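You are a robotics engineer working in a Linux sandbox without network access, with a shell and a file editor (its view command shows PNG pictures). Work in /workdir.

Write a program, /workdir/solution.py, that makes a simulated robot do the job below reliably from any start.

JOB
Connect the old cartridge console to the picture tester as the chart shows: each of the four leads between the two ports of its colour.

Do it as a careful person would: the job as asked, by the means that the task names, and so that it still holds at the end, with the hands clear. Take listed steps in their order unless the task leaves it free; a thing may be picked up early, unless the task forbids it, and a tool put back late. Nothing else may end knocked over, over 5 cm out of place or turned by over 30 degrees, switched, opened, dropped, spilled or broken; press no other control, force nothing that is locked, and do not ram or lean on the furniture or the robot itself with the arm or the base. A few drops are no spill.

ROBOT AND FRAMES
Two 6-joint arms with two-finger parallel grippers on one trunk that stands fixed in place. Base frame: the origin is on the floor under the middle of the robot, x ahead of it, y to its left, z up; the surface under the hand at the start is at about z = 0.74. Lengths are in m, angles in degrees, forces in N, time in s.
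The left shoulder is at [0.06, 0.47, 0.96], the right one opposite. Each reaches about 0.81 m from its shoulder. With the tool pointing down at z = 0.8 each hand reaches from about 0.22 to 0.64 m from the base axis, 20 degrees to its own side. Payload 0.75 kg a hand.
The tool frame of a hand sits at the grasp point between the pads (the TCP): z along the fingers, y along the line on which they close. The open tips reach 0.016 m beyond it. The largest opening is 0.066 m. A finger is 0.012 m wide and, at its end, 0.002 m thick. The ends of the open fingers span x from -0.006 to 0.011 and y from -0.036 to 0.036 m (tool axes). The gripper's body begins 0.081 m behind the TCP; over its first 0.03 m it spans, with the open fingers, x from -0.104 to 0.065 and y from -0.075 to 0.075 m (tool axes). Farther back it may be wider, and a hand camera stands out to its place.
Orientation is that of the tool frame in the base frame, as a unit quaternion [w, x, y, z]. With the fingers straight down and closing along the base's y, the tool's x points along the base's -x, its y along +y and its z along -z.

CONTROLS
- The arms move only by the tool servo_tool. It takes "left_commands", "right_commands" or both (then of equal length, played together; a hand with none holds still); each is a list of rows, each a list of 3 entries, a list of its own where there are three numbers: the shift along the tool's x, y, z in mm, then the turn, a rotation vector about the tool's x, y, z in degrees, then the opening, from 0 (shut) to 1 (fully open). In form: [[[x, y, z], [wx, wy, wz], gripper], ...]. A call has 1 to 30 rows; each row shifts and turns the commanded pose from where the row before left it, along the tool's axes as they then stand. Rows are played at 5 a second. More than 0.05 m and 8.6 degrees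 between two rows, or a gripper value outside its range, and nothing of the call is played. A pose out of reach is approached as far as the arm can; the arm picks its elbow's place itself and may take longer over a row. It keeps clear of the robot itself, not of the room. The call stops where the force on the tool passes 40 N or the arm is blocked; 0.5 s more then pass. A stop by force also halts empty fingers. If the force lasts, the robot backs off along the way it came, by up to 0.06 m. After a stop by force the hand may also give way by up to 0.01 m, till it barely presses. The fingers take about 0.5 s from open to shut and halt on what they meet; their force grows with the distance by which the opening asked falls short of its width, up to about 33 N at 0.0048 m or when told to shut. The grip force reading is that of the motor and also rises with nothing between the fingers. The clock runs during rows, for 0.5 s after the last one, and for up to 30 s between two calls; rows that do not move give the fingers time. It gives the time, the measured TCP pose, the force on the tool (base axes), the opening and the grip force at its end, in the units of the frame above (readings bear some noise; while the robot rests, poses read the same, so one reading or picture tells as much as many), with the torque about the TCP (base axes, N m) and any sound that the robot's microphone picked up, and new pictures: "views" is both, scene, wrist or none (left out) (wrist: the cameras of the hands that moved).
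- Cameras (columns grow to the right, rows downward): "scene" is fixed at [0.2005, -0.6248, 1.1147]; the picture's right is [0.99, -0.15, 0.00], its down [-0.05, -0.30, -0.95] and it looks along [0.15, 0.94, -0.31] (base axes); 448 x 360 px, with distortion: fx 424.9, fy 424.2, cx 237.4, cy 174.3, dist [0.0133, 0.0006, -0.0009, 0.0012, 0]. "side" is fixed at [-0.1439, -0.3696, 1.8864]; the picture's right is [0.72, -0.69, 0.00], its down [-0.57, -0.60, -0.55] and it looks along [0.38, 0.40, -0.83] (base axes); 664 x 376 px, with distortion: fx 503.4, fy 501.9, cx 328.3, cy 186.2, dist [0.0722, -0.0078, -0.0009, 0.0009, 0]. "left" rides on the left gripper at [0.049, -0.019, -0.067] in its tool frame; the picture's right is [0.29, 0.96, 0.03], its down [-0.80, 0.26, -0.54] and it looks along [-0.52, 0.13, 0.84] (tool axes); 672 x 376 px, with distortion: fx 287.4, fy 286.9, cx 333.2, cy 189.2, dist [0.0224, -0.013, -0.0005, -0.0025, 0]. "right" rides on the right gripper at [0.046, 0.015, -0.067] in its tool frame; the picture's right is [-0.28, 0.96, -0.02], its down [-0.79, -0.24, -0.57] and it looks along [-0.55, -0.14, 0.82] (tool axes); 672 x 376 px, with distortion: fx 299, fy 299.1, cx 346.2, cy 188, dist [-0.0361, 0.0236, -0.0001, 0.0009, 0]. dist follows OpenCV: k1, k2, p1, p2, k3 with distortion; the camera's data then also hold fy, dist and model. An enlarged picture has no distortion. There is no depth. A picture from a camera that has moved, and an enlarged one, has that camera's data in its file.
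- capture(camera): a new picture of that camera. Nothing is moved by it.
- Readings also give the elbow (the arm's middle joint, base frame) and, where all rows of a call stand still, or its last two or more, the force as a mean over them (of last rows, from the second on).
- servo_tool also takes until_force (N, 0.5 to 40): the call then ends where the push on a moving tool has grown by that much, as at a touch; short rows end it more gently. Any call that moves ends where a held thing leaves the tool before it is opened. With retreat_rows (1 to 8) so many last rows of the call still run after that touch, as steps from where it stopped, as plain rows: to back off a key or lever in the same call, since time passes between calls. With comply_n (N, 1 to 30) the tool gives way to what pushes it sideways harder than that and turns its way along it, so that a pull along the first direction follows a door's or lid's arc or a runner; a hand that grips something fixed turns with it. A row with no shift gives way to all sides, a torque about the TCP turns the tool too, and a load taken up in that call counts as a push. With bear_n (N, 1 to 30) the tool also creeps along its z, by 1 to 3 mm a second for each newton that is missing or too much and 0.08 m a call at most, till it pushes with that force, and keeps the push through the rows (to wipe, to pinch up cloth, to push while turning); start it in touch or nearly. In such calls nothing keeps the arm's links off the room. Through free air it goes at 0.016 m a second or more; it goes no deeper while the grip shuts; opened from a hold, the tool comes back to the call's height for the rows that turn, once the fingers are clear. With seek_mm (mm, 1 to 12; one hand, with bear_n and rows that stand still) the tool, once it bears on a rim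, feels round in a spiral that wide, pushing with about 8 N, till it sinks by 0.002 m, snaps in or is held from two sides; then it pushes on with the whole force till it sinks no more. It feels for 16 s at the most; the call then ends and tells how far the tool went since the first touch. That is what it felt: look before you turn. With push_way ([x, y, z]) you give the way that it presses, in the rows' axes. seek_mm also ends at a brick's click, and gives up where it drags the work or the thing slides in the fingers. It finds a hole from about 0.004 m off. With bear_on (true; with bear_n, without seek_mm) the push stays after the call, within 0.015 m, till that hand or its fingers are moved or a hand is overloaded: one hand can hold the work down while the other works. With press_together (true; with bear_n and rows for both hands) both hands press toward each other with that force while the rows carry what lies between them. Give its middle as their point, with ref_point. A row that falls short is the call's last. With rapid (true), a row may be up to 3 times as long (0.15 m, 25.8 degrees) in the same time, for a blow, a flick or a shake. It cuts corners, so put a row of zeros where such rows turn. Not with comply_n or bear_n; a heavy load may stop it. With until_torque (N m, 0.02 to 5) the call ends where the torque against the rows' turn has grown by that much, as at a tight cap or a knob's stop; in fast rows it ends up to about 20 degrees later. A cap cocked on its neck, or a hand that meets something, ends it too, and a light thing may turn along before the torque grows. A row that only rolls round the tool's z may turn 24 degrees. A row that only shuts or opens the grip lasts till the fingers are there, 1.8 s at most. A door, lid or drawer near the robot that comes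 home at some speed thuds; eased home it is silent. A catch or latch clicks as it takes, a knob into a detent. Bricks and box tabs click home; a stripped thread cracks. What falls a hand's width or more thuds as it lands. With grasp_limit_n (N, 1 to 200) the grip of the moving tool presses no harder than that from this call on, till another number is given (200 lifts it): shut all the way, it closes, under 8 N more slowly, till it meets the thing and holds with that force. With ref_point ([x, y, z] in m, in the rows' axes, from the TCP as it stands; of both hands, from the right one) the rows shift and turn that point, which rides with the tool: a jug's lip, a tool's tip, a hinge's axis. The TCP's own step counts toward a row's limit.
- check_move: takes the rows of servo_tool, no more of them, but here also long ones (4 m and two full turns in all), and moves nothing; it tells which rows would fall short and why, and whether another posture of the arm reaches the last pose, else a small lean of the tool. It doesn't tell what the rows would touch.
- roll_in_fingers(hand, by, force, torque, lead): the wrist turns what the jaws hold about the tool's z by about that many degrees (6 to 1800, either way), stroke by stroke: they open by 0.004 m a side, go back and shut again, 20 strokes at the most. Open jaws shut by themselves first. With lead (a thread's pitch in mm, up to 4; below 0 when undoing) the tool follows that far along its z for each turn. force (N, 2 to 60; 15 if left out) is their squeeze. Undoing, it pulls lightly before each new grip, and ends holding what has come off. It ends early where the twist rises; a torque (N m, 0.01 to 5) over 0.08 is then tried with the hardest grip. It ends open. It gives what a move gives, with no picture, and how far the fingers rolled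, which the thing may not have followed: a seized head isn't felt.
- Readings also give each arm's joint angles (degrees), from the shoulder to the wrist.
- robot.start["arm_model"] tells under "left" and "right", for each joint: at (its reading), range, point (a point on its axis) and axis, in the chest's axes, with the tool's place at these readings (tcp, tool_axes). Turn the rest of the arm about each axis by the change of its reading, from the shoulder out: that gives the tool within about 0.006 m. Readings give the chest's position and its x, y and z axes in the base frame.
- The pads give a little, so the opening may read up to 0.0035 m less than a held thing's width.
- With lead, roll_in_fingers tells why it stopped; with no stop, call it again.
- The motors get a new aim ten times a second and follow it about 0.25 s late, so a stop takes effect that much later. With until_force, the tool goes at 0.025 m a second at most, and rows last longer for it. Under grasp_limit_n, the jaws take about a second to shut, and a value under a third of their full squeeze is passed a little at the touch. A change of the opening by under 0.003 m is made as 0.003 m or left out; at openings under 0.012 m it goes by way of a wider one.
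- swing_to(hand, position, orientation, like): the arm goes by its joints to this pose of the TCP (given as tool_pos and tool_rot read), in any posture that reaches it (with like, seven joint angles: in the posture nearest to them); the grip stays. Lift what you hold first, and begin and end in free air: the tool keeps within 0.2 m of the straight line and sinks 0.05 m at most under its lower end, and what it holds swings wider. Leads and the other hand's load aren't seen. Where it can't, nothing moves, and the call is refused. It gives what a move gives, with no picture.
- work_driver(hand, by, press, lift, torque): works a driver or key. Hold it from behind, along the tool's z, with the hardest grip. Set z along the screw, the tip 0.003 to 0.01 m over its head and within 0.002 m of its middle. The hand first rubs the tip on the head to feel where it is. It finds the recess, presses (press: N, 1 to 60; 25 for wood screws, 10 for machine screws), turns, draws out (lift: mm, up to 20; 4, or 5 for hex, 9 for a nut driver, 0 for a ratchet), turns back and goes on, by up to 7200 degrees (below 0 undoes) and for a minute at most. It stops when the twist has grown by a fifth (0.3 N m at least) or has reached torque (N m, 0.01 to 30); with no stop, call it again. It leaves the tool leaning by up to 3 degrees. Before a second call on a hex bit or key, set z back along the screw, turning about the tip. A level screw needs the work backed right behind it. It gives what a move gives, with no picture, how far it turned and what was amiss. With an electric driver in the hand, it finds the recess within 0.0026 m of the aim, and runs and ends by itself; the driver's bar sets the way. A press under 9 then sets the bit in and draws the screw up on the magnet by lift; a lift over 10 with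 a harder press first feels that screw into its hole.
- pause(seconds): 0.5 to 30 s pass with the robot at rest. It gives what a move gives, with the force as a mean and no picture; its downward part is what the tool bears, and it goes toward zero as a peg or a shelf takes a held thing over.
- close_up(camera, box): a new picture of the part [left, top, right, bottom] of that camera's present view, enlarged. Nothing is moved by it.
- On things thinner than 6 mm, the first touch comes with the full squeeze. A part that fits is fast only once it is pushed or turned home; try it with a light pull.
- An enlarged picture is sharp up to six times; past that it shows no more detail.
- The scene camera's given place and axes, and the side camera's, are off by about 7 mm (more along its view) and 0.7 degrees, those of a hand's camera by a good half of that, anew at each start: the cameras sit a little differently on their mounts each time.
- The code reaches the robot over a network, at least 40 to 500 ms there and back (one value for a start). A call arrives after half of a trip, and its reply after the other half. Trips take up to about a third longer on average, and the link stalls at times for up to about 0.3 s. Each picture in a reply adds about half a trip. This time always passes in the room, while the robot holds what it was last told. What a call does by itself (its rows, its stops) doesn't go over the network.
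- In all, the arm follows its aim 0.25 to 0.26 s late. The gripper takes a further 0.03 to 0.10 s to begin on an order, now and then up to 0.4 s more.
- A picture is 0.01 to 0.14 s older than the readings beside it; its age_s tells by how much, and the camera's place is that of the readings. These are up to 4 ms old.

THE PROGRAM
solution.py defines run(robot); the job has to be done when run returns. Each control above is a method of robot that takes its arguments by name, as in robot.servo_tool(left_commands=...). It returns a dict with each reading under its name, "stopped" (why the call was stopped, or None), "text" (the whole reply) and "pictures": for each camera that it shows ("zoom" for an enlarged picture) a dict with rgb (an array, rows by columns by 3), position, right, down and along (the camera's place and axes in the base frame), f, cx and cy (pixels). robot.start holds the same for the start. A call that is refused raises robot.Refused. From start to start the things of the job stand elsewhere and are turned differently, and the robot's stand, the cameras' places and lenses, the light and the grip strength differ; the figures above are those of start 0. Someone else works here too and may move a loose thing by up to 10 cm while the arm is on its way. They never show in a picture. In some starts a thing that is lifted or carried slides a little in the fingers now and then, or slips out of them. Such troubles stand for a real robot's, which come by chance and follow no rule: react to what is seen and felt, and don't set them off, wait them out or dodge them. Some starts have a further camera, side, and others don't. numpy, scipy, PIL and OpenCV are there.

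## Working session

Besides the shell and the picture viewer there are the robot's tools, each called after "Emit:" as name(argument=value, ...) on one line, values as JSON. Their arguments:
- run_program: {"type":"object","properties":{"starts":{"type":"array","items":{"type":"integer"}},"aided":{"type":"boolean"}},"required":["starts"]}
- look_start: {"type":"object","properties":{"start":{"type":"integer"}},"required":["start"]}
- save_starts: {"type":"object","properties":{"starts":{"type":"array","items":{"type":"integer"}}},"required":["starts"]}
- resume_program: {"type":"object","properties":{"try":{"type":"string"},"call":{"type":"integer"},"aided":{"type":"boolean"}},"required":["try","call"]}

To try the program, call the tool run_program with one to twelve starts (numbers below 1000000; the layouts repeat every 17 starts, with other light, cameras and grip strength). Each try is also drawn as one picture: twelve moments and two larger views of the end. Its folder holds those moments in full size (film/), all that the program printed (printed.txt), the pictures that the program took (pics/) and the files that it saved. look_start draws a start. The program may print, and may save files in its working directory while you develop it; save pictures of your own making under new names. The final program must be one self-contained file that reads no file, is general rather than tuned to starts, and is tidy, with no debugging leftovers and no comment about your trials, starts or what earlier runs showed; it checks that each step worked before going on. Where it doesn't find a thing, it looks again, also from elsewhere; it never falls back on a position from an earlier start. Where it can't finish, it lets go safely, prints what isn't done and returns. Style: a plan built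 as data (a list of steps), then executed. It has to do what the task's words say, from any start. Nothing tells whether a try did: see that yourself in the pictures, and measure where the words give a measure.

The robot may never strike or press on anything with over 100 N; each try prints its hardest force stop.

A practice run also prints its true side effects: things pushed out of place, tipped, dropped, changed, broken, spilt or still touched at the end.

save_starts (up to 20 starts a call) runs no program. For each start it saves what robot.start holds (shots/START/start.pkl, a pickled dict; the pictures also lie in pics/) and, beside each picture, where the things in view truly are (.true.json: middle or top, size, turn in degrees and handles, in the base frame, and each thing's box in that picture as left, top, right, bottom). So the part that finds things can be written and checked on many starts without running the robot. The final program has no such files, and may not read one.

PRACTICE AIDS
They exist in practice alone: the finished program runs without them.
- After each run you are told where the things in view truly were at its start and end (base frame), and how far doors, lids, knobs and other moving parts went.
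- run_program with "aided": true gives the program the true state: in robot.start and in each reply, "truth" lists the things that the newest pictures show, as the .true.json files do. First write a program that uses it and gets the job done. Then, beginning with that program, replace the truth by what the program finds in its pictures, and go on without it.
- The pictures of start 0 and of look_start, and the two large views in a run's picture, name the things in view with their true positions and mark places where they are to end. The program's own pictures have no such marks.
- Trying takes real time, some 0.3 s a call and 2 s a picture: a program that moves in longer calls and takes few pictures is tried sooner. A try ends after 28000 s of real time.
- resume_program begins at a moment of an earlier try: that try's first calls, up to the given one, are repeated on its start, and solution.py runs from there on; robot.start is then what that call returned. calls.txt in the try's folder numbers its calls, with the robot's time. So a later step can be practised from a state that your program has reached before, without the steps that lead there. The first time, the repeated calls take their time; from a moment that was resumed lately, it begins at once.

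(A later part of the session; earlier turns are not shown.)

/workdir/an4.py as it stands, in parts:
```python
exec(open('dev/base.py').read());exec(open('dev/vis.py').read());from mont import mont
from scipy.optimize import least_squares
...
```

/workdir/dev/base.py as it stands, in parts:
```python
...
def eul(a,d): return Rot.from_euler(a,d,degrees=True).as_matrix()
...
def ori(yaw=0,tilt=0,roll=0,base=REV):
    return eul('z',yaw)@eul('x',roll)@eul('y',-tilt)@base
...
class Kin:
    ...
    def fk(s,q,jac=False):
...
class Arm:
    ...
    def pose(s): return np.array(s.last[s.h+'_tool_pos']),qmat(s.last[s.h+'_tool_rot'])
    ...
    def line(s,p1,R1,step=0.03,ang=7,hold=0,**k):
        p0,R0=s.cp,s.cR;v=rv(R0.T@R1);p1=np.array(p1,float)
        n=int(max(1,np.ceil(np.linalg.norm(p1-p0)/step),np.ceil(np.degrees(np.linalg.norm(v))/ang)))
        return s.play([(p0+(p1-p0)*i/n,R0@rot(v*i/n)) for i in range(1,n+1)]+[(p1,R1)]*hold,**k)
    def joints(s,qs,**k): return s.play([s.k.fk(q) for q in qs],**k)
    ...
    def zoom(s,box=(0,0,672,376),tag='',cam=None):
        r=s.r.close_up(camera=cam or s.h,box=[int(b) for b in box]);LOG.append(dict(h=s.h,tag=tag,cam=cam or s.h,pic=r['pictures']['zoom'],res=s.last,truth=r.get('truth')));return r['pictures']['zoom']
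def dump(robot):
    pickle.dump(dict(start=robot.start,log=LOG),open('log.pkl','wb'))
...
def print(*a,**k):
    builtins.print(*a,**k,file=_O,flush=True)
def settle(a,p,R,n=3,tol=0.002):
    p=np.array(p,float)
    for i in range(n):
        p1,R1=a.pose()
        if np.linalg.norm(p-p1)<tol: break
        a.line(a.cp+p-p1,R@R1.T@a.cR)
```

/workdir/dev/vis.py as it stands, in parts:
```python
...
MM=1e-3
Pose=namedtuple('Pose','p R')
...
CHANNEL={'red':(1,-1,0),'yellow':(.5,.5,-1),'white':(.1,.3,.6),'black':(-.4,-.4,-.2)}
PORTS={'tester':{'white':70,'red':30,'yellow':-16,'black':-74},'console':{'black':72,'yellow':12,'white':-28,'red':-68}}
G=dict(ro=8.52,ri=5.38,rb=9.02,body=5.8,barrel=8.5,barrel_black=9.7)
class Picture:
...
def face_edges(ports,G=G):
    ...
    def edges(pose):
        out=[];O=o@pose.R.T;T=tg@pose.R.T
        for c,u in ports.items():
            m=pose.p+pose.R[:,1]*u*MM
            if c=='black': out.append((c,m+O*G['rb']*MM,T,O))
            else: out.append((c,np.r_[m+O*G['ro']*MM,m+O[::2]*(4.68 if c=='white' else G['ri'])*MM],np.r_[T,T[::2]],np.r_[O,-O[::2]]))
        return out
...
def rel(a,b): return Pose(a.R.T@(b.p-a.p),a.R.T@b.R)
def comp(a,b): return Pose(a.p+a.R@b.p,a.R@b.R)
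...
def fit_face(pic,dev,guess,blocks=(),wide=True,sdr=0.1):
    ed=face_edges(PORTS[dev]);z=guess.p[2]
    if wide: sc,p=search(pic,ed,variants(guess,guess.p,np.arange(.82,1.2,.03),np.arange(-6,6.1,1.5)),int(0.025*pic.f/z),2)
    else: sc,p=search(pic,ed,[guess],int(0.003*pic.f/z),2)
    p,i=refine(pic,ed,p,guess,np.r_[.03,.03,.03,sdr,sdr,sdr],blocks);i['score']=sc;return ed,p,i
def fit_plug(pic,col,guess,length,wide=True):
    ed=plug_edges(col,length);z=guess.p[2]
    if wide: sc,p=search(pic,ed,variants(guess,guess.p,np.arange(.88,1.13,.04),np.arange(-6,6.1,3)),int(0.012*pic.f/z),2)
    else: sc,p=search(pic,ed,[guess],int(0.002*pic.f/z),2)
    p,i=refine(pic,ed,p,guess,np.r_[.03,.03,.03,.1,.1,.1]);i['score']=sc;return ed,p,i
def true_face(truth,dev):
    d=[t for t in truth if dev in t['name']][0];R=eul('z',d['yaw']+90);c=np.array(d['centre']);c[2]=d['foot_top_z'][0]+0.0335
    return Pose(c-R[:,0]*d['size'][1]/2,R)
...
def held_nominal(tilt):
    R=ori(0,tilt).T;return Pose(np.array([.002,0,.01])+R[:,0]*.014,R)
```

View /workdir/v/a.png

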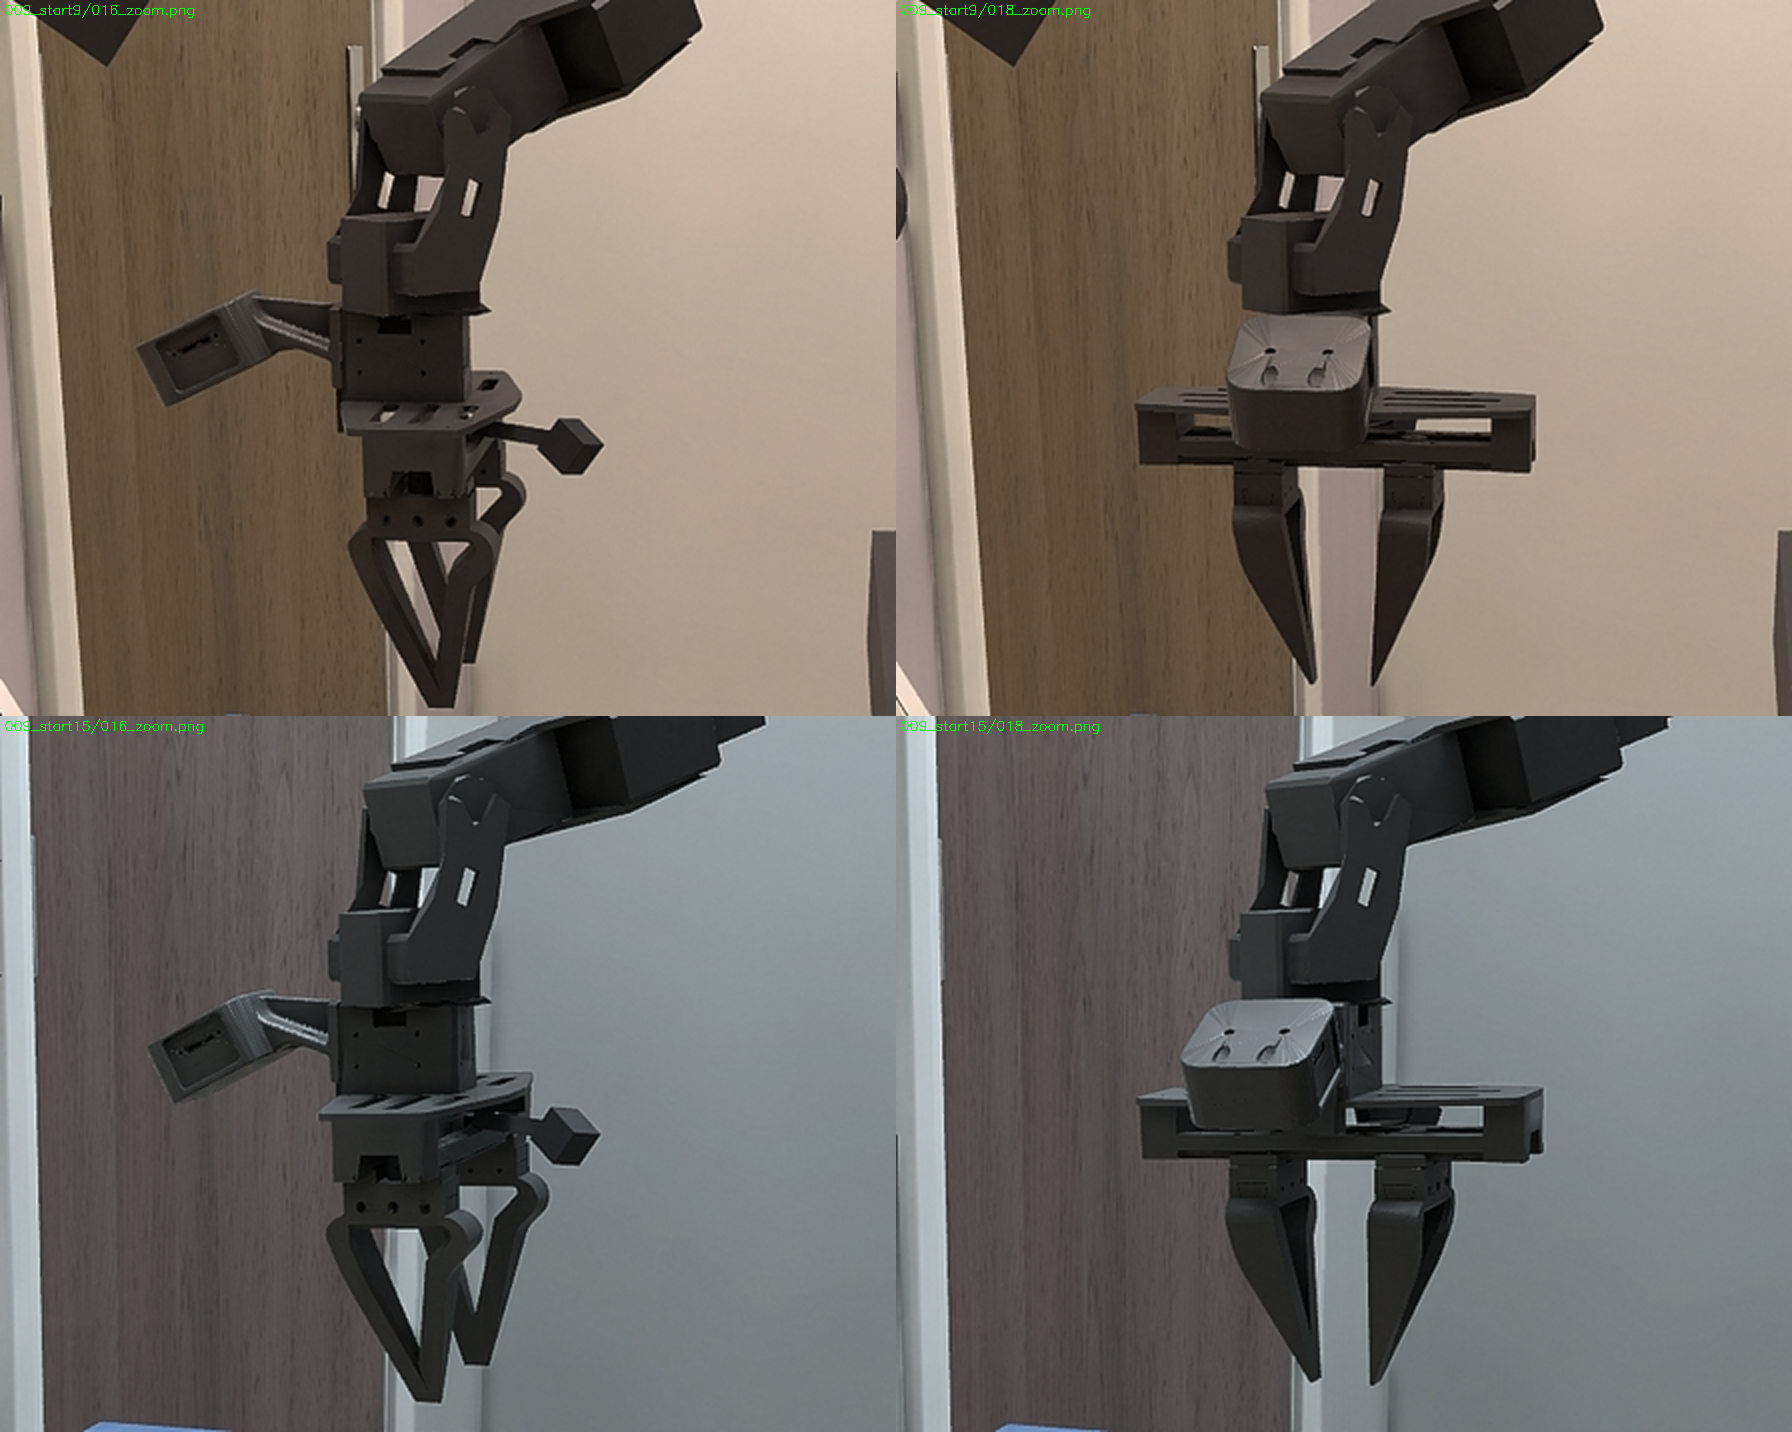

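View /workdir/v/b.png

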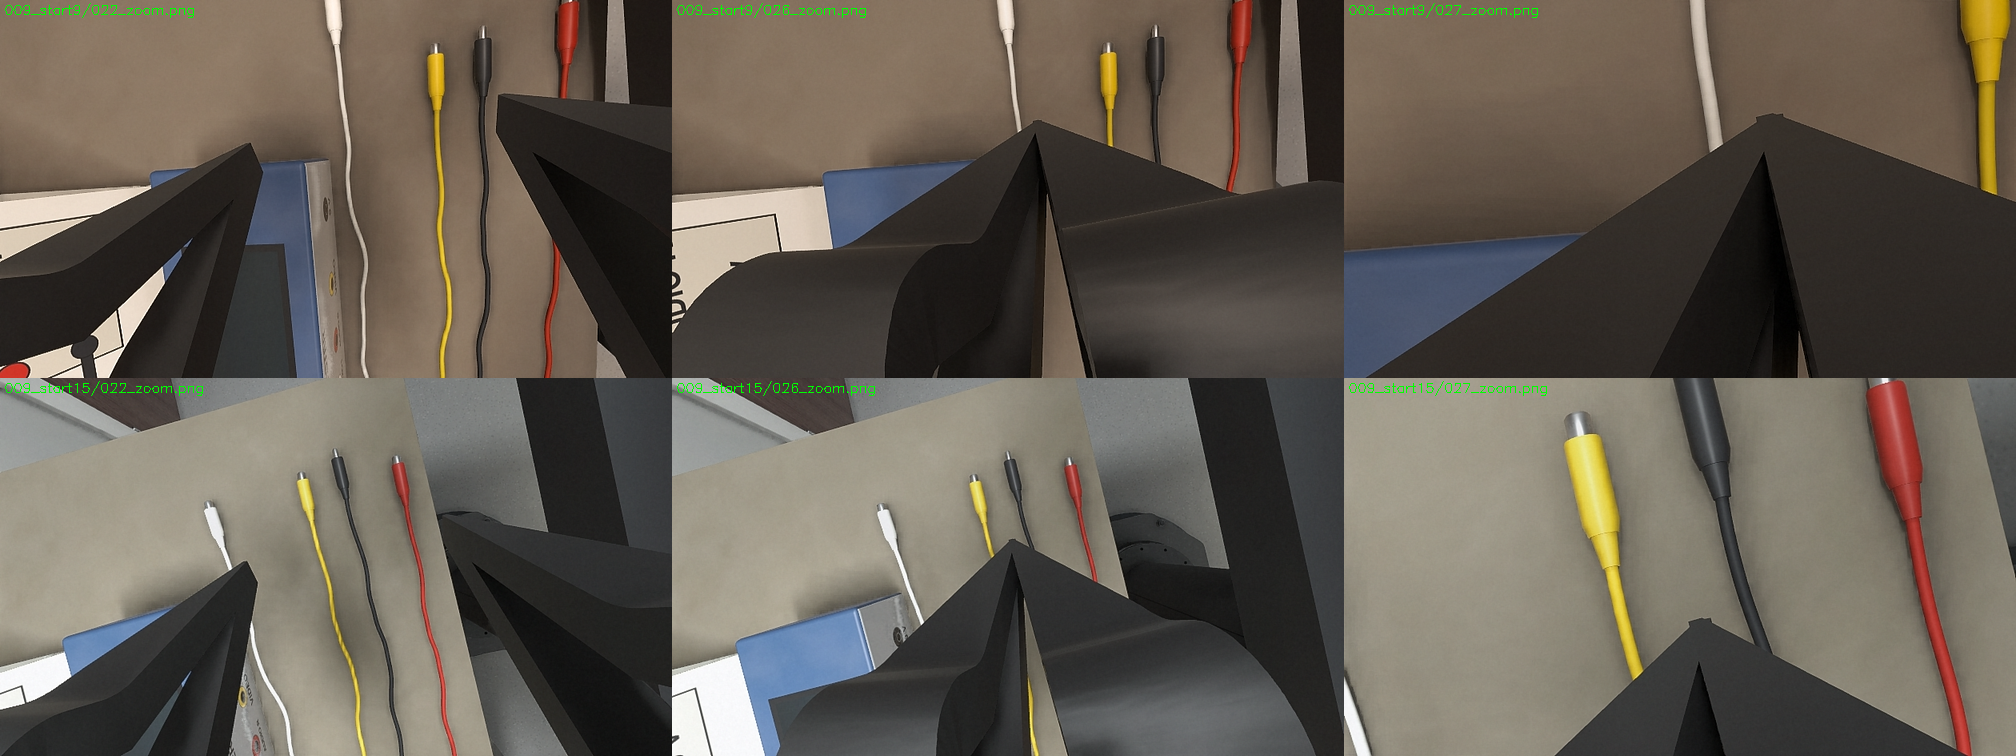

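```bash
cd /workdir; python3 - <<'E'
s=open('dev/vis.py').read()
s=s.replace("{'white':68,'red':28,'yellow':-12,'black':-72}","{'white':70,'red':30,'yellow':-16,'black':-74}").replace("ro=8.5,ri=5.05,rb=8.9","ro=8.52,ri=5.38,rb=9.02").replace("O[::2]*G['ri']*MM","O[::2]*(4.68 if c=='white' else G['ri'])*MM")
open('dev/vis.py','w').write(s)
E
cat > dev/e8.py <<'E'
def plug(a,col):
    return min([t for t in a.last['truth'] if t['name']==col+' plug'],key=lambda t:t['centre'][1])
def pick(a,col,tilt,base):
    pl=plug(a,col);yaw=(pl['yaw']+90)%180-180;R=ori(yaw,tilt,0,base);c=np.array(pl['centre']);d=eul('z',yaw)[:,0]
    a.g=0.4
    c=c-R@[0.002,0,0.01]-0.005*d
    a.line(c+[0,0,0.15],R);a.line(c+[0,0,0.03],R);settle(a,c+[0,0,0.03],R)
    for i in range(14):
        a.line(a.cp-[0,0,0.004],a.cR)
        if a.last['right_contact_force'][2]>7:break
    a.g=0;a.line(a.cp+[0,0,.002],a.cR)
    a.line(a.cp+[0,0,0.07],a.cR,step=0.015)
def run(robot):
  try:
    a=Arm(robot,'right');col='yellow';rng=np.random.default_rng(0)
    pick(a,col,35,REV)
    F=true_face(a.last['truth'],'tester');Rz=F.R;port=F.p+Rz@[0,PORTS['tester'][col]*MM,0]
    R=Rz@ori(0,35);p=port+Rz@[-0.045,0,0.015]
    a.line(p+[0,0,0.02],R);a.line(p,R);settle(a,p,R)
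    S=dict(fw=F,pl=None)
    def look(tag,box=(200,20,470,172),wide=False):
        pic=Picture(a.zoom(box,tag=tag));pl=S['pl']
        b=fit_plug(pic,col,pl or rel(pic.pose,comp(Pose(*a.pose()),held_nominal(35))),9,wide);pl=S['pl']=b[1]
        f=fit_face(pic,'tester',rel(pic.pose,S['fw']),[lambda p:(pl.p+pl.R[:,0]*.005,pl.p-pl.R[:,0]*.02,.0062)],wide);S['fw']=comp(pic.pose,f[1])
        r=rel(f[1],pl);tip=r.p+r.R[:,0]*.0085-[0,PORTS['tester'][col]*MM,0];l=a.last
        print(tag,l['t'],'tip',(tip*1000).round(2),'ang',np.degrees(r.R[1:,0]).round(1),'face',(S['fw'].p*1000).round(1),'read',(a.pose()[0]*1000).round(1),'F',l['right_contact_force'],'dq',np.degrees(a.q()-a.cq).round(1),'true',(Rz.T@(plug(a,col)['centre']-port)*1000).round(0),round(f[2]['frac'],2),round(b[2]['frac'],2))
        return tip,r.R[:,0]
    tip,ax=look('first',(0,0,672,376),True)
    dead=np.radians([.6,2,1.5,1,1,1.2])
    def stroke(q):
        J=a.k.fk(q,True)[2];d=np.linalg.solve(J,np.r_[Rz[:,0]*0.004,0,0,0]);b=d+np.sign(d)*dead
        a.joints([q-b*k for k in (.7,1,1,.6,.3,.1,0)])
    def align(goal,n):
        tip,ax=look('al');q=a.cq.copy()
        for i in range(n):
            Rw=S['fw'].R;w=Rw@np.cross(ax,[1,0,0]);J=a.k.fk(q,True)[2]
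            q=q+np.linalg.solve(J,np.r_[Rw@(goal-tip)-np.cross(w,Rw[:,0]*0.03),w])
            stroke(q);tip,ax=look('al')
    align(np.array([-.008,0,0]),1)
    align(np.array([-.002,0,0]),6)
    for i in range(22):
        a.line(a.cp+S['fw'].R@[0.0015,0,0],a.cR);look('push')
        if a.last['stopped'] or 'click' in a.last['text']:break
    for i in range(16):
        a.line(a.cp-S['fw'].R@[0.003,0,0],a.cR);look('pull')
  finally: dump(robot)
E
cat dev/base.py dev/vis.py dev/e8.py > solution.py
```

```text
(no output)
```

Emit:
run_program(starts=[1], aided=true)

```text
start 1: the program ran to its end; ended at 78 s after 108 calls; force stops 0; side effects: av video tester plug is still touched; picture: runs/010_start1/film.png
truly, at the start (base frame, m): red lead middle [0.337, 0.176, 0.748]; red plug middle [0.361, 0.457, 0.75], turned -6.0 degrees; red plug middle [0.308, -0.104, 0.75], turned -5.0 degrees; black lead middle [0.334, 0.035, 0.748]; black plug middle [0.38, 0.313, 0.75], turned -19.0 degrees; black plug middle [0.307, -0.247, 0.75], turned -5.0 degrees; yellow lead middle [0.406, 0.172, 0.747]; yellow plug middle [0.426, 0.455, 0.75], turned -4.0 degrees; yellow plug middle [0.387, -0.111, 0.75], turned -4.0 degrees; white lead middle [0.454, 0.149, 0.747]; white plug middle [0.485, 0.431, 0.75], turned -6.0 degrees; white plug middle [0.423, -0.133, 0.75], turned -6.0 degrees; picture tester middle [0.535, -0.07, 0.786], turned -89.0 degrees; old cartridge console middle [0.546, 0.247, 0.791], turned -87.0 degrees
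truly, at the end (base frame, m): red lead middle [0.337, 0.176, 0.748]; red plug middle [0.361, 0.457, 0.75], turned -6.0 degrees; red plug middle [0.308, -0.104, 0.75], turned -5.0 degrees; black lead middle [0.334, 0.035, 0.748]; black plug middle [0.38, 0.313, 0.75], turned -19.0 degrees; black plug middle [0.307, -0.247, 0.75], turned -5.0 degrees; yellow lead middle [0.404, 0.151, 0.748]; yellow plug middle [0.425, 0.433, 0.75], turned -4.0 degrees; yellow plug middle [0.445, -0.09, 0.767], turned 131.0 degrees; white lead middle [0.454, 0.149, 0.747]; white plug middle [0.485, 0.431, 0.75], turned -6.0 degrees; white plug middle [0.423, -0.133, 0.75], turned -6.0 degrees; picture tester middle [0.538, -0.069, 0.786], turned -90.0 degrees; video board leaflet middle [0.593, -0.136, 0.536], turned -2.0 degrees; wiring chart middle [0.728, 0.09, 0.888], turned -92.0 degrees; old cartridge console middle [0.546, 0.247, 0.791], turned -87.0 degrees
```

```bash
cd /workdir; d=$(ls -d runs/* | tail -1); sed 's/  */ /g' $d/out.txt | cut -c1-300
```

```text
first 18.9 tip [-15.83 -9.19 1.24] ang [-3.9 -0.7] face [485.1 -63.7 779.5] read [439.1 -87.8 793.1] F [0.0, 0.8, 1.1] dq [ 0.1 -0.4 -0.5 0.3 -0. -0.1] true [-40. -4. 3.] 0.88 1.0
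al 18.9 tip [-16.39 -9.81 4.47] ang [-3.8 0.6] face [485.3 -63.6 779.1] read [439.1 -87.8 793.1] F [0.0, 0.8, 1.1] dq [ 0.1 -0.4 -0.5 0.3 -0. -0.1] true [-40. -4. 3.] 0.69 1.0
al 22.4 tip [-10.75 -2.94 -3.19] ang [0.1 0. ] face [484.9 -63.7 778.7] read [444.1 -83.8 785. ] F [-2.4, -2.9, 0.5] dq [ 0.2 -0.5 0.5 -0.1 -0.2 0.3] true [-34. 0. -4.] 0.68 1.0
al 22.4 tip [-10.73 -2.92 -3.2 ] ang [0.1 0. ] face [484.9 -63.7 778.6] read [444.1 -83.8 785. ] F [-2.4, -2.9, 0.5] dq [ 0.2 -0.5 0.5 -0.1 -0.2 0.3] true [-34. 0. -4.] 0.68 1.0
al 24.9 tip [-1.67 0.48 0.79] ang [0.5 0. ] face [485.2 -64.9 778.4] read [452.8 -80.6 788.9] F [-2.5, -2.8, 0.6] dq [ 0. -0.6 0.6 0.2 -0.3 0.1] true [-26. 3. -0.] 0.72 1.0
al 27.1 tip [-2.03 1.25 -0.07] ang [0.1 0.1] face [485.1 -64.9 779. ] read [452.2 -79.5 788.2] F [-3.1, -3.2, 1.1] dq [ 0.2 -0.5 0.3 0.1 -0. -0.2] true [-26. 4. -1.] 0.7 1.0
al 29.4 tip [-2.03 0.67 0.67] ang [ 0.1 -0.1] face [485. -64.7 778.6] read [452.6 -80.4 788.7] F [-2.4, -4.3, 1.3] dq [ 0.1 -0.5 0.2 0.3 -0.1 -0.4] true [-26. 3. -0.] 0.71 1.0
al 31.7 tip [-1.87 -1.06 -0.05] ang [-0.3 0. ] face [484.9 -64.9 778.5] read [452.8 -81.8 788. ] F [-2.5, -3.7, 1.4] dq [ 0.1 -0.6 0.4 0.2 -0.3 -0.1] true [-26. 2. -1.] 0.76 1.0
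al 34.1 tip [-1.74 0.49 -0.82] ang [-0.1 0. ] face [485. -64.8 778.7] read [452.9 -80.3 787.3] F [-2.1, -3.4, 1.4] dq [ 0.1 -0.3 0. 0.3 0. -0.3] true [-26. 3. -2.] 0.72 1.0
al 36.4 tip [-1.51 -0.58 -0.24] ang [-0.2 0.1] face [484.7 -65. 778.7] read [452.8 -81.3 788. ] F [-2.3, -3.2, 0.8] dq [ 0.1 -0.4 0.3 -0.1 -0.2 0.4] true [-25. 2. -1.] 0.74 1.0
push 37.4 tip [-0.54 0.41 -0.27] ang [0. 0.2] face [485.1 -65. 778.6] read [453.9 -80.6 788. ] F [-2.5, -3.9, 1.3] dq [ 0.2 -0.4 0.3 -0.2 -0.3 0.2] true [-24. 3. -1.] 0.8 1.0
push 38.5 tip [-0.01 0.63 0.42] ang [-0.1 0.2] face [485.2 -64.9 778.7] read [454.7 -80.1 788.4] F [-5.4, -4.9, 3.3] dq [ 0.4 -0.4 0.3 -0.4 0. 0.7] true [-24. 3. -1.] 0.8 1.0
push 39.7 tip [-0.01 0.63 0.49] ang [-0.4 0.2] face [485.2 -65. 778.5] read [454.8 -80. 788.4] F [-6.7, -5.8, 3.9] dq [ 0.4 -0.5 0.4 0. 0.1 0.4] true [-24. 3. -1.] 0.8 1.0
push 40.8 tip [0. 0.68 0.38] ang [-0.5 0. ] face [485.3 -65. 778.5] read [454.8 -79.8 788.4] F [-7.6, -7.7, 4.7] dq [ 0.5 -0.6 0.6 0.1 0. 0.8] true [-24. 4. -1.] 0.8 1.0
push 41.8 tip [0.02 0.77 0.32] ang [-1. 0.2] face [485.3 -64.9 778.5] read [454.8 -79.6 788.3] F [-10.5, -9.1, 5.8] dq [ 0.6 -0.7 0.8 0.3 0.1 0.9] true [-24. 4. -1.] 0.8 1.0
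push 42.9 tip [-0.08 1.02 0.35] ang [-1.6 1.5] face [485. -65. 778.4] read [454.7 -78.9 787.5] F [-12.6, -10.2, 7.3] dq [ 0.8 -0.6 0.8 0.3 0.3 1.1] true [-24. 4. -1.] 0.79 1.0
push 44.0 tip [-0.11 1.17 0.32] ang [-1.9 2.4] face [485. -65.1 778.4] read [454.7 -78.6 787. ] F [-15.6, -10.5, 7.6] dq [ 1. -0.6 0.8 0.4 0.5 1.3] true [-24. 5. -2.] 0.79 1.0
push 45.0 tip [-0.09 1.21 0.31] ang [-1.9 2.6] face [485.1 -64.7 778.5] read [454.8 -78.5 787. ] F [-15.8, -12.2, 7.8] dq [ 1.1 -0.7 0.9 0.5 0.7 1.3] true [-24. 5. -2.] 0.77 1.0
push 46.1 tip [-0.17 1.4 0.22] ang [-2.4 3.8] face [485.4 -64.7 778.4] read [455.1 -78.2 786.3] F [-18.0, -12.9, 9.1] dq [ 1.2 -0.6 1. 0.6 0.7 1.5] true [-24. 5. -2.] 0.77 1.0
push 47.3 tip [-0.22 1.52 0.19] ang [-2.6 4.6] face [485.4 -64.8 778.4] read [455.1 -77.9 785.9] F [-18.6, -14.3, 9.4] dq [ 1.4 -0.7 1.2 0.7 0.7 1.7] true [-24. 5. -3.] 0.79 1.0
push 48.4 tip [-0.24 1.58 0.14] ang [-2.8 5.2] face [485.4 -64.6 778.3] read [455.2 -77.7 785.2] F [-19.8, -16.1, 11.1] dq [ 1.5 -0.7 1.3 0.8 0.8 1.8] true [-24. 5. -3.] 0.79 1.0
push 49.5 tip [-0.5 2.09 0.14] ang [-3.3 10. ] face [485.1 -64.6 778.4] read [455.7 -76.8 782.9] F [-19.1, -14.3, 7.6] dq [ 1.6 -0.4 1.1 1. 0.9 1.4] true [-24. 6. -5.] 0.78 1.0
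push 50.6 tip [-0.48 2.1 0.19] ang [-3.3 10.6] face [485.1 -64.6 778.4] read [455.7 -76.8 782.9] F [-19.5, -15.4, 9.3] dq [ 1.7 -0.5 1.3 1. 0.9 1.6] true [-24. 6. -5.] 0.78 1.0
push 51.7 tip [-0.46 4.4 -0.7 ] ang [-2.8 10.7] face [485.1 -64.3 778.5] read [455.5 -74.9 782. ] F [-20.6, -13.8, 7.4] dq [ 1.9 -0.4 1.4 0.9 0.7 1.7] true [-24. 8. -6.] 0.7 1.0
push 52.8 tip [-0.5 5.05 -0.91] ang [-2.7 10.8] face [485.1 -64.5 778.4] read [455.5 -74.1 781.6] F [-20.7, -13.6, 6.7] dq [ 2.1 -0.4 1.4 1.1 0.8 1.7] true [-24. 9. -7.] 0.68 1.0
push 53.8 tip [-0.47 5.63 -1.51] ang [-2.6 10.5] face [485.2 -64.5 778.6] read [455.6 -73.6 781.2] F [-24.1, -15.6, 7.8] dq [ 2.2 -0.4 1.4 1.2 1. 1.7] true [-24. 9. -7.] 0.68 1.0
push 54.9 tip [-0.49 6.13 -1.59] ang [-2.7 10.7] face [485.2 -64.4 778.3] read [455.6 -73.3 780.5] F [-23.9, -15.3, 8.0] dq [ 2.3 -0.4 1.6 1.2 1. 1.9] true [-24. 10. -7.] 0.69 1.0
push 55.9 tip [-0.49 6.93 -2.16] ang [-2.9 10.8] face [485.5 -64.3 778.4] read [455.7 -72.3 780.2] F [-26.1, -16.3, 8.4] dq [ 2.5 -0.4 1.6 1.4 1. 2.1] true [-24. 11. -8.] 0.67 1.0
push 57.0 tip [-0.51 7.73 -2.87] ang [-2.8 11.3] face [485.4 -64.4 778.5] read [455.7 -71.4 779.2] F [-25.8, -16.4, 9.5] dq [ 2.6 -0.3 1.6 1.4 1.1 2.1] true [-24. 12. -9.] 0.66 1.0
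push 58.1 tip [-0.55 8.61 -3.52] ang [-1.9 12.2] face [486.4 -63.5 778.8] read [456.7 -70.2 778.2] F [-22.1, -13.9, 5.3] dq [ 2.7 -0.2 1.5 1.4 1.1 1.6] true [-23. 13. -10.] 0.65 1.0
push 59.1 tip [-0.54 9.28 -3.81] ang [-1.6 12.7] face [487. -63. 778.8] read [457.7 -68.9 777.9] F [-22.5, -13.8, 5.2] dq [ 2.8 -0.1 1.4 1.4 1. 1.5] true [-22. 14. -10.] 0.64 1.0
push 60.2 tip [-0.55 9.94 -4.13] ang [-0.8 12.9] face [487.8 -62.4 778.9] read [458.2 -68. 777.2] F [-22.3, -12.6, 4.8] dq [ 2.9 -0. 1.5 1.2 0.9 1.6] true [-21. 15. -10.] 0.63 1.0
pull 61.2 tip [-0.55 10.47 -4.18] ang [-0.4 12.9] face [487.8 -62.5 778.9] read [458.2 -67.7 777.2] F [-16.6, -6.8, 0.4] dq [2.7 0.3 0.8 1.6 0.9 0.6] true [-21. 16. -11.] 0.63 1.0
pull 62.3 tip [-0.56 10.87 -4.18] ang [-0.5 13. ] face [487.7 -62.4 778.9] read [458.4 -67.3 777.2] F [-13.3, -2.8, 0.7] dq [2.5 0.6 0.1 1.8 1. 0.4] true [-21. 16. -11.] 0.64 1.0
pull 63.4 tip [-0.61 11.21 -4.3 ] ang [-0. 13.7] face [488.1 -62.5 779.1] read [458.4 -67.2 776.8] F [-11.8, -0.6, 4.7] dq [ 2.3 0.9 -0.1 1.2 0.6 0.2] true [-21. 16. -11.] 0.64 1.0
pull 64.4 tip [-0.62 11.46 -4.63] ang [ 0.5 13.8] face [487.8 -62.4 779.2] read [458.3 -67.1 776.5] F [-6.6, 3.0, 1.6] dq [ 2.1 1.2 -0.5 0.9 0.3 -0.2] true [-21. 16. -11.] 0.64 1.0
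pull 65.5 tip [-0.66 11.46 -4.74] ang [ 1.2 14. ] face [487.8 -62.3 779.3] read [458.2 -67.5 776.3] F [-0.5, 6.8, -1.4] dq [ 1.8 1.4 -0.8 0.9 0.1 -0.9] true [-21. 16. -12.] 0.64 1.0
pull 66.6 tip [-0.7 7.64 -4.76] ang [ 0.9 14. ] face [487.7 -62.3 778.9] read [458.3 -71.1 776.3] F [1.0, 5.5, -2.6] dq [ 1.3 1.3 -0.6 0.6 -0.1 -0.8] true [-21. 13. -12.] 0.68 1.0
pull 67.7 tip [-0.73 4.34 -4.68] ang [ 0.6 14. ] face [487.5 -62.4 778.9] read [458.4 -74.1 776.3] F [0.7, 5.2, -2.1] dq [ 1. 1.4 -0.7 0.5 0.1 -0.6] true [-21. 10. -12.] 0.76 1.0
pull 68.7 tip [-0.77 0.01 -4.59] ang [ 0.1 13.9] face [487.2 -62.2 778.6] read [458.2 -78.1 776.4] F [2.0, 4.1, -3.6] dq [ 0.5 1.3 -0.6 0.4 0.1 -0.2] true [-21. 6. -12.] 0.69 1.0
pull 69.8 tip [-0.82 -3.11 -3.99] ang [-0.3 14. ] face [487.3 -62.3 778.2] read [458.3 -80.7 777. ] F [3.4, 4.3, -2.7] dq [ 0.2 1.3 -0.6 0.3 0.2 -0.2] true [-21. 3. -11.] 0.73 1.0
pull 70.8 tip [-2.02 -5.8 -4.49] ang [-0.5 14.2] face [487.1 -62. 778.2] read [457.5 -83.1 776.4] F [3.0, 3.9, -2.8] dq [-0.2 1.3 -0.7 0.2 0.1 -0.2] true [-22. 0. -12.] 0.65 1.0
pull 71.9 tip [-4.22 -6.32 -5.16] ang [-0.9 13.9] face [487. -61.9 778.5] read [455.2 -83.9 776.4] F [2.7, 3.7, -2.3] dq [-0.3 1.3 -0.7 0.2 0.1 -0.2] true [-25. -1. -12.] 0.68 1.0
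pull 72.9 tip [-7.32 -6.75 -3.93] ang [-0.9 13.9] face [487.3 -61.5 778.4] read [452.3 -84.2 777.3] F [2.3, 3.5, -2.3] dq [-0.3 1.2 -0.6 0.3 0.2 -0.4] true [-28. -1. -11.] 0.67 1.0
pull 74.1 tip [-10.17 -7.4 -4.8 ] ang [-0.9 14. ] face [487.5 -61.4 778.5] read [449.6 -84.7 776.5] F [2.7, 4.0, -2.7] dq [-0.3 1.3 -0.6 0.3 0.1 -0.3] true [-30. -1. -12.] 0.68 1.0
pull 75.2 tip [-12.99 -8.28 -4.77] ang [-1. 13.9] face [487.2 -61.1 778.3] read [446.8 -85.5 776.8] F [3.4, 4.8, -2.4] dq [-0.4 1.2 -0.5 0.3 0.1 -0.2] true [-33. -2. -12.] 0.68 1.0
pull 76.2 tip [-16.1 -8.14 -4.15] ang [-0.9 13.8] face [487.6 -60.7 778.6] read [443.7 -85.3 777.2] F [2.4, 4.7, -2.3] dq [-0.3 1.1 -0.5 0.1 0.1 -0.2] true [-36. -1. -11.] 0.68 1.0
pull 77.4 tip [-18.9 -9.1 -2.62] ang [-0.6 12.6] face [488.1 -60.1 777.5] read [441.3 -85.8 777.2] F [3.2, 3.5, -2.3] dq [-0.4 1.2 -0.5 0.1 0. -0.3] true [-39. -2. -11.] 0.65 1.0
```

```bash
cd /workdir && ls . dev runs && cat dev/base.py
```

```text
.:
an1.py
an2.py
an3.py
an4.py
dev
dump.py
mont.py
pics
runs
shots
solution.py
start0
v

dev:
base.py
e1.py
e2.py
e3.py
e4.py
e5.py
e6.py
e7.py
e8.py
vis.py

runs:
002_start0
003_start0
003_start1
003_start2
004_start0
005_start0
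006_start1
008_start1
009_start15
009_start8
009_start9
010_start1
import pickle, numpy as np, cv2
from scipy.spatial.transform import Rotation as Rot
np.set_printoptions(precision=4, suppress=True, linewidth=200)
def qmat(q): return Rot.from_quat([q[1],q[2],q[3],q[0]]).as_matrix()
def matq(R):
    x,y,z,w=Rot.from_matrix(R).as_quat(); return [float(w),float(x),float(y),float(z)]
def rv(R): return Rot.from_matrix(R).as_rotvec()
def rot(v): return Rot.from_rotvec(v).as_matrix()
def eul(a,d): return Rot.from_euler(a,d,degrees=True).as_matrix()
DOWN=np.diag([-1.,1,-1]); REV=np.diag([1.,-1,-1])
def ori(yaw=0,tilt=0,roll=0,base=REV):
    return eul('z',yaw)@eul('x',roll)@eul('y',-tilt)@base
IDX=[0,1,3,4,5,6]
class Kin:
    def __init__(s,start,h):
        m=start['arm_model'][h]; c=np.array(start['chest position'])
        s.q0=np.radians(np.array(m['at'])[IDX]); s.pt=np.array(m['point'])[IDX]+c; s.ax=np.array(m['axis'])[IDX]
        s.ax/=np.linalg.norm(s.ax,axis=1)[:,None]
        s.rng=np.radians(np.array(m['range'])[IDX]); s.tcp=np.array(m['tcp'])+c; s.R=Rot.from_matrix(np.array(m['tool_axes']).T).as_matrix()
    def fk(s,q,jac=False):
        R=np.eye(3);t=np.zeros(3);A=[];P=[]
        for i in range(6):
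            A.append(R@s.ax[i]);P.append(R@s.pt[i]+t)
            Ri=cv2.Rodrigues(s.ax[i]*(q[i]-s.q0[i]))[0]
            t=t+R@(s.pt[i]-Ri@s.pt[i]);R=R@Ri
        p=R@s.tcp+t
        if jac:
            A=np.array(A);return p,R@s.R,np.vstack([np.cross(A,p-np.array(P)).T,A.T])
        return p,R@s.R
    def ik(s,p,R,q,n=30):
        q=np.array(q,float)
        for i in range(n):
            p1,R1,J=s.fk(q,True);e=np.r_[p-p1,rv(R@R1.T)]
            if np.abs(e).max()<1e-6:break
            d=np.linalg.solve(J.T@J+1e-5*np.eye(6),J.T@e);q+=d*min(1,0.3/np.abs(d).max())
        return q
LOG=[]
class Arm:
    def __init__(s,robot,h,start=None):
        s.r=robot;s.h=h;s.last=robot.start;s.k=Kin(start or robot.start,h);s.cp,s.cR=s.pose();s.g=1;s.cq=s.k.ik(s.cp,s.cR,s.qr())
    def pose(s): return np.array(s.last[s.h+'_tool_pos']),qmat(s.last[s.h+'_tool_rot'])
    def qr(s): return np.radians(np.array(s.last[s.h+'_joint angles'])[IDX])
    def q(s): return s.k.ik(*s.pose(),s.qr())
    def play(s,poses,tag='',**k):
        for i in range(0,len(poses),30):
            rows=[]
            for p,R in poses[i:i+30]:
                rows.append([(s.cR.T@(p-s.cp)*1000).tolist(),np.degrees(rv(s.cR.T@R)).tolist(),s.g]);s.cp,s.cR=p,R;s.cq=s.k.ik(p,R,s.cq)
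            s.last=s.r.servo_tool(**{s.h+'_commands':rows},**k)
            LOG.append(dict(h=s.h,tag=tag,cp=s.cp,cR=s.cR,cq=s.cq,res=s.last))
            x={k:v for k,v in s.last.items() if k not in s.r.start and 'allow' not in k and 'mean' not in k}
            if x: print('EXTRA',x)
            if s.last['stopped'] or 'out of reach' in s.last['text']:
                print('STOP',s.last['stopped']);s.cp,s.cR=s.pose();s.cq=s.q();break
        return s.last
    def line(s,p1,R1,step=0.03,ang=7,hold=0,**k):
        p0,R0=s.cp,s.cR;v=rv(R0.T@R1);p1=np.array(p1,float)
        n=int(max(1,np.ceil(np.linalg.norm(p1-p0)/step),np.ceil(np.degrees(np.linalg.norm(v))/ang)))
        return s.play([(p0+(p1-p0)*i/n,R0@rot(v*i/n)) for i in range(1,n+1)]+[(p1,R1)]*hold,**k)
    def joints(s,qs,**k): return s.play([s.k.fk(q) for q in qs],**k)
    def swing(s,p,R,q=None):
        kw={} if q is None else dict(like=np.insert(np.degrees(q),2,0).tolist())
        s.last=s.r.swing_to(hand=s.h,position=[float(x) for x in p],orientation=matq(R),**kw);s.cp,s.cR=np.array(p,float),R;s.cq=s.k.ik(s.cp,R,s.qr())
        LOG.append(dict(h=s.h,tag='swing',cp=s.cp,cR=s.cR,cq=s.cq,res=s.last))
    def show(s,tag=''):
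        l=s.last;p,R=s.pose();h=s.h
        print(tag,'t',l['t'],'p',p,'dp',((p-s.cp)*1000).round(1),'q',np.degrees(s.qr()).round(0),'dq',np.degrees(s.q()-s.cq).round(2),'F',l[h+'_contact_force'],'w',l[h+'_gripper_width'],'gf',l[h+'_grip_force'],l['stopped'] or '')
    def zoom(s,box=(0,0,672,376),tag='',cam=None):
        r=s.r.close_up(camera=cam or s.h,box=[int(b) for b in box]);LOG.append(dict(h=s.h,tag=tag,cam=cam or s.h,pic=r['pictures']['zoom'],res=s.last,truth=r.get('truth')));return r['pictures']['zoom']
def dump(robot):
    pickle.dump(dict(start=robot.start,log=LOG),open('log.pkl','wb'))
import builtins
_O=open('out.txt','w') if __name__!='__main__' else None
def print(*a,**k):
    builtins.print(*a,**k,file=_O,flush=True)
def settle(a,p,R,n=3,tol=0.002):
    p=np.array(p,float)
    for i in range(n):
        p1,R1=a.pose()
        if np.linalg.norm(p-p1)<tol: break
        a.line(a.cp+p-p1,R@R1.T@a.cR)
```

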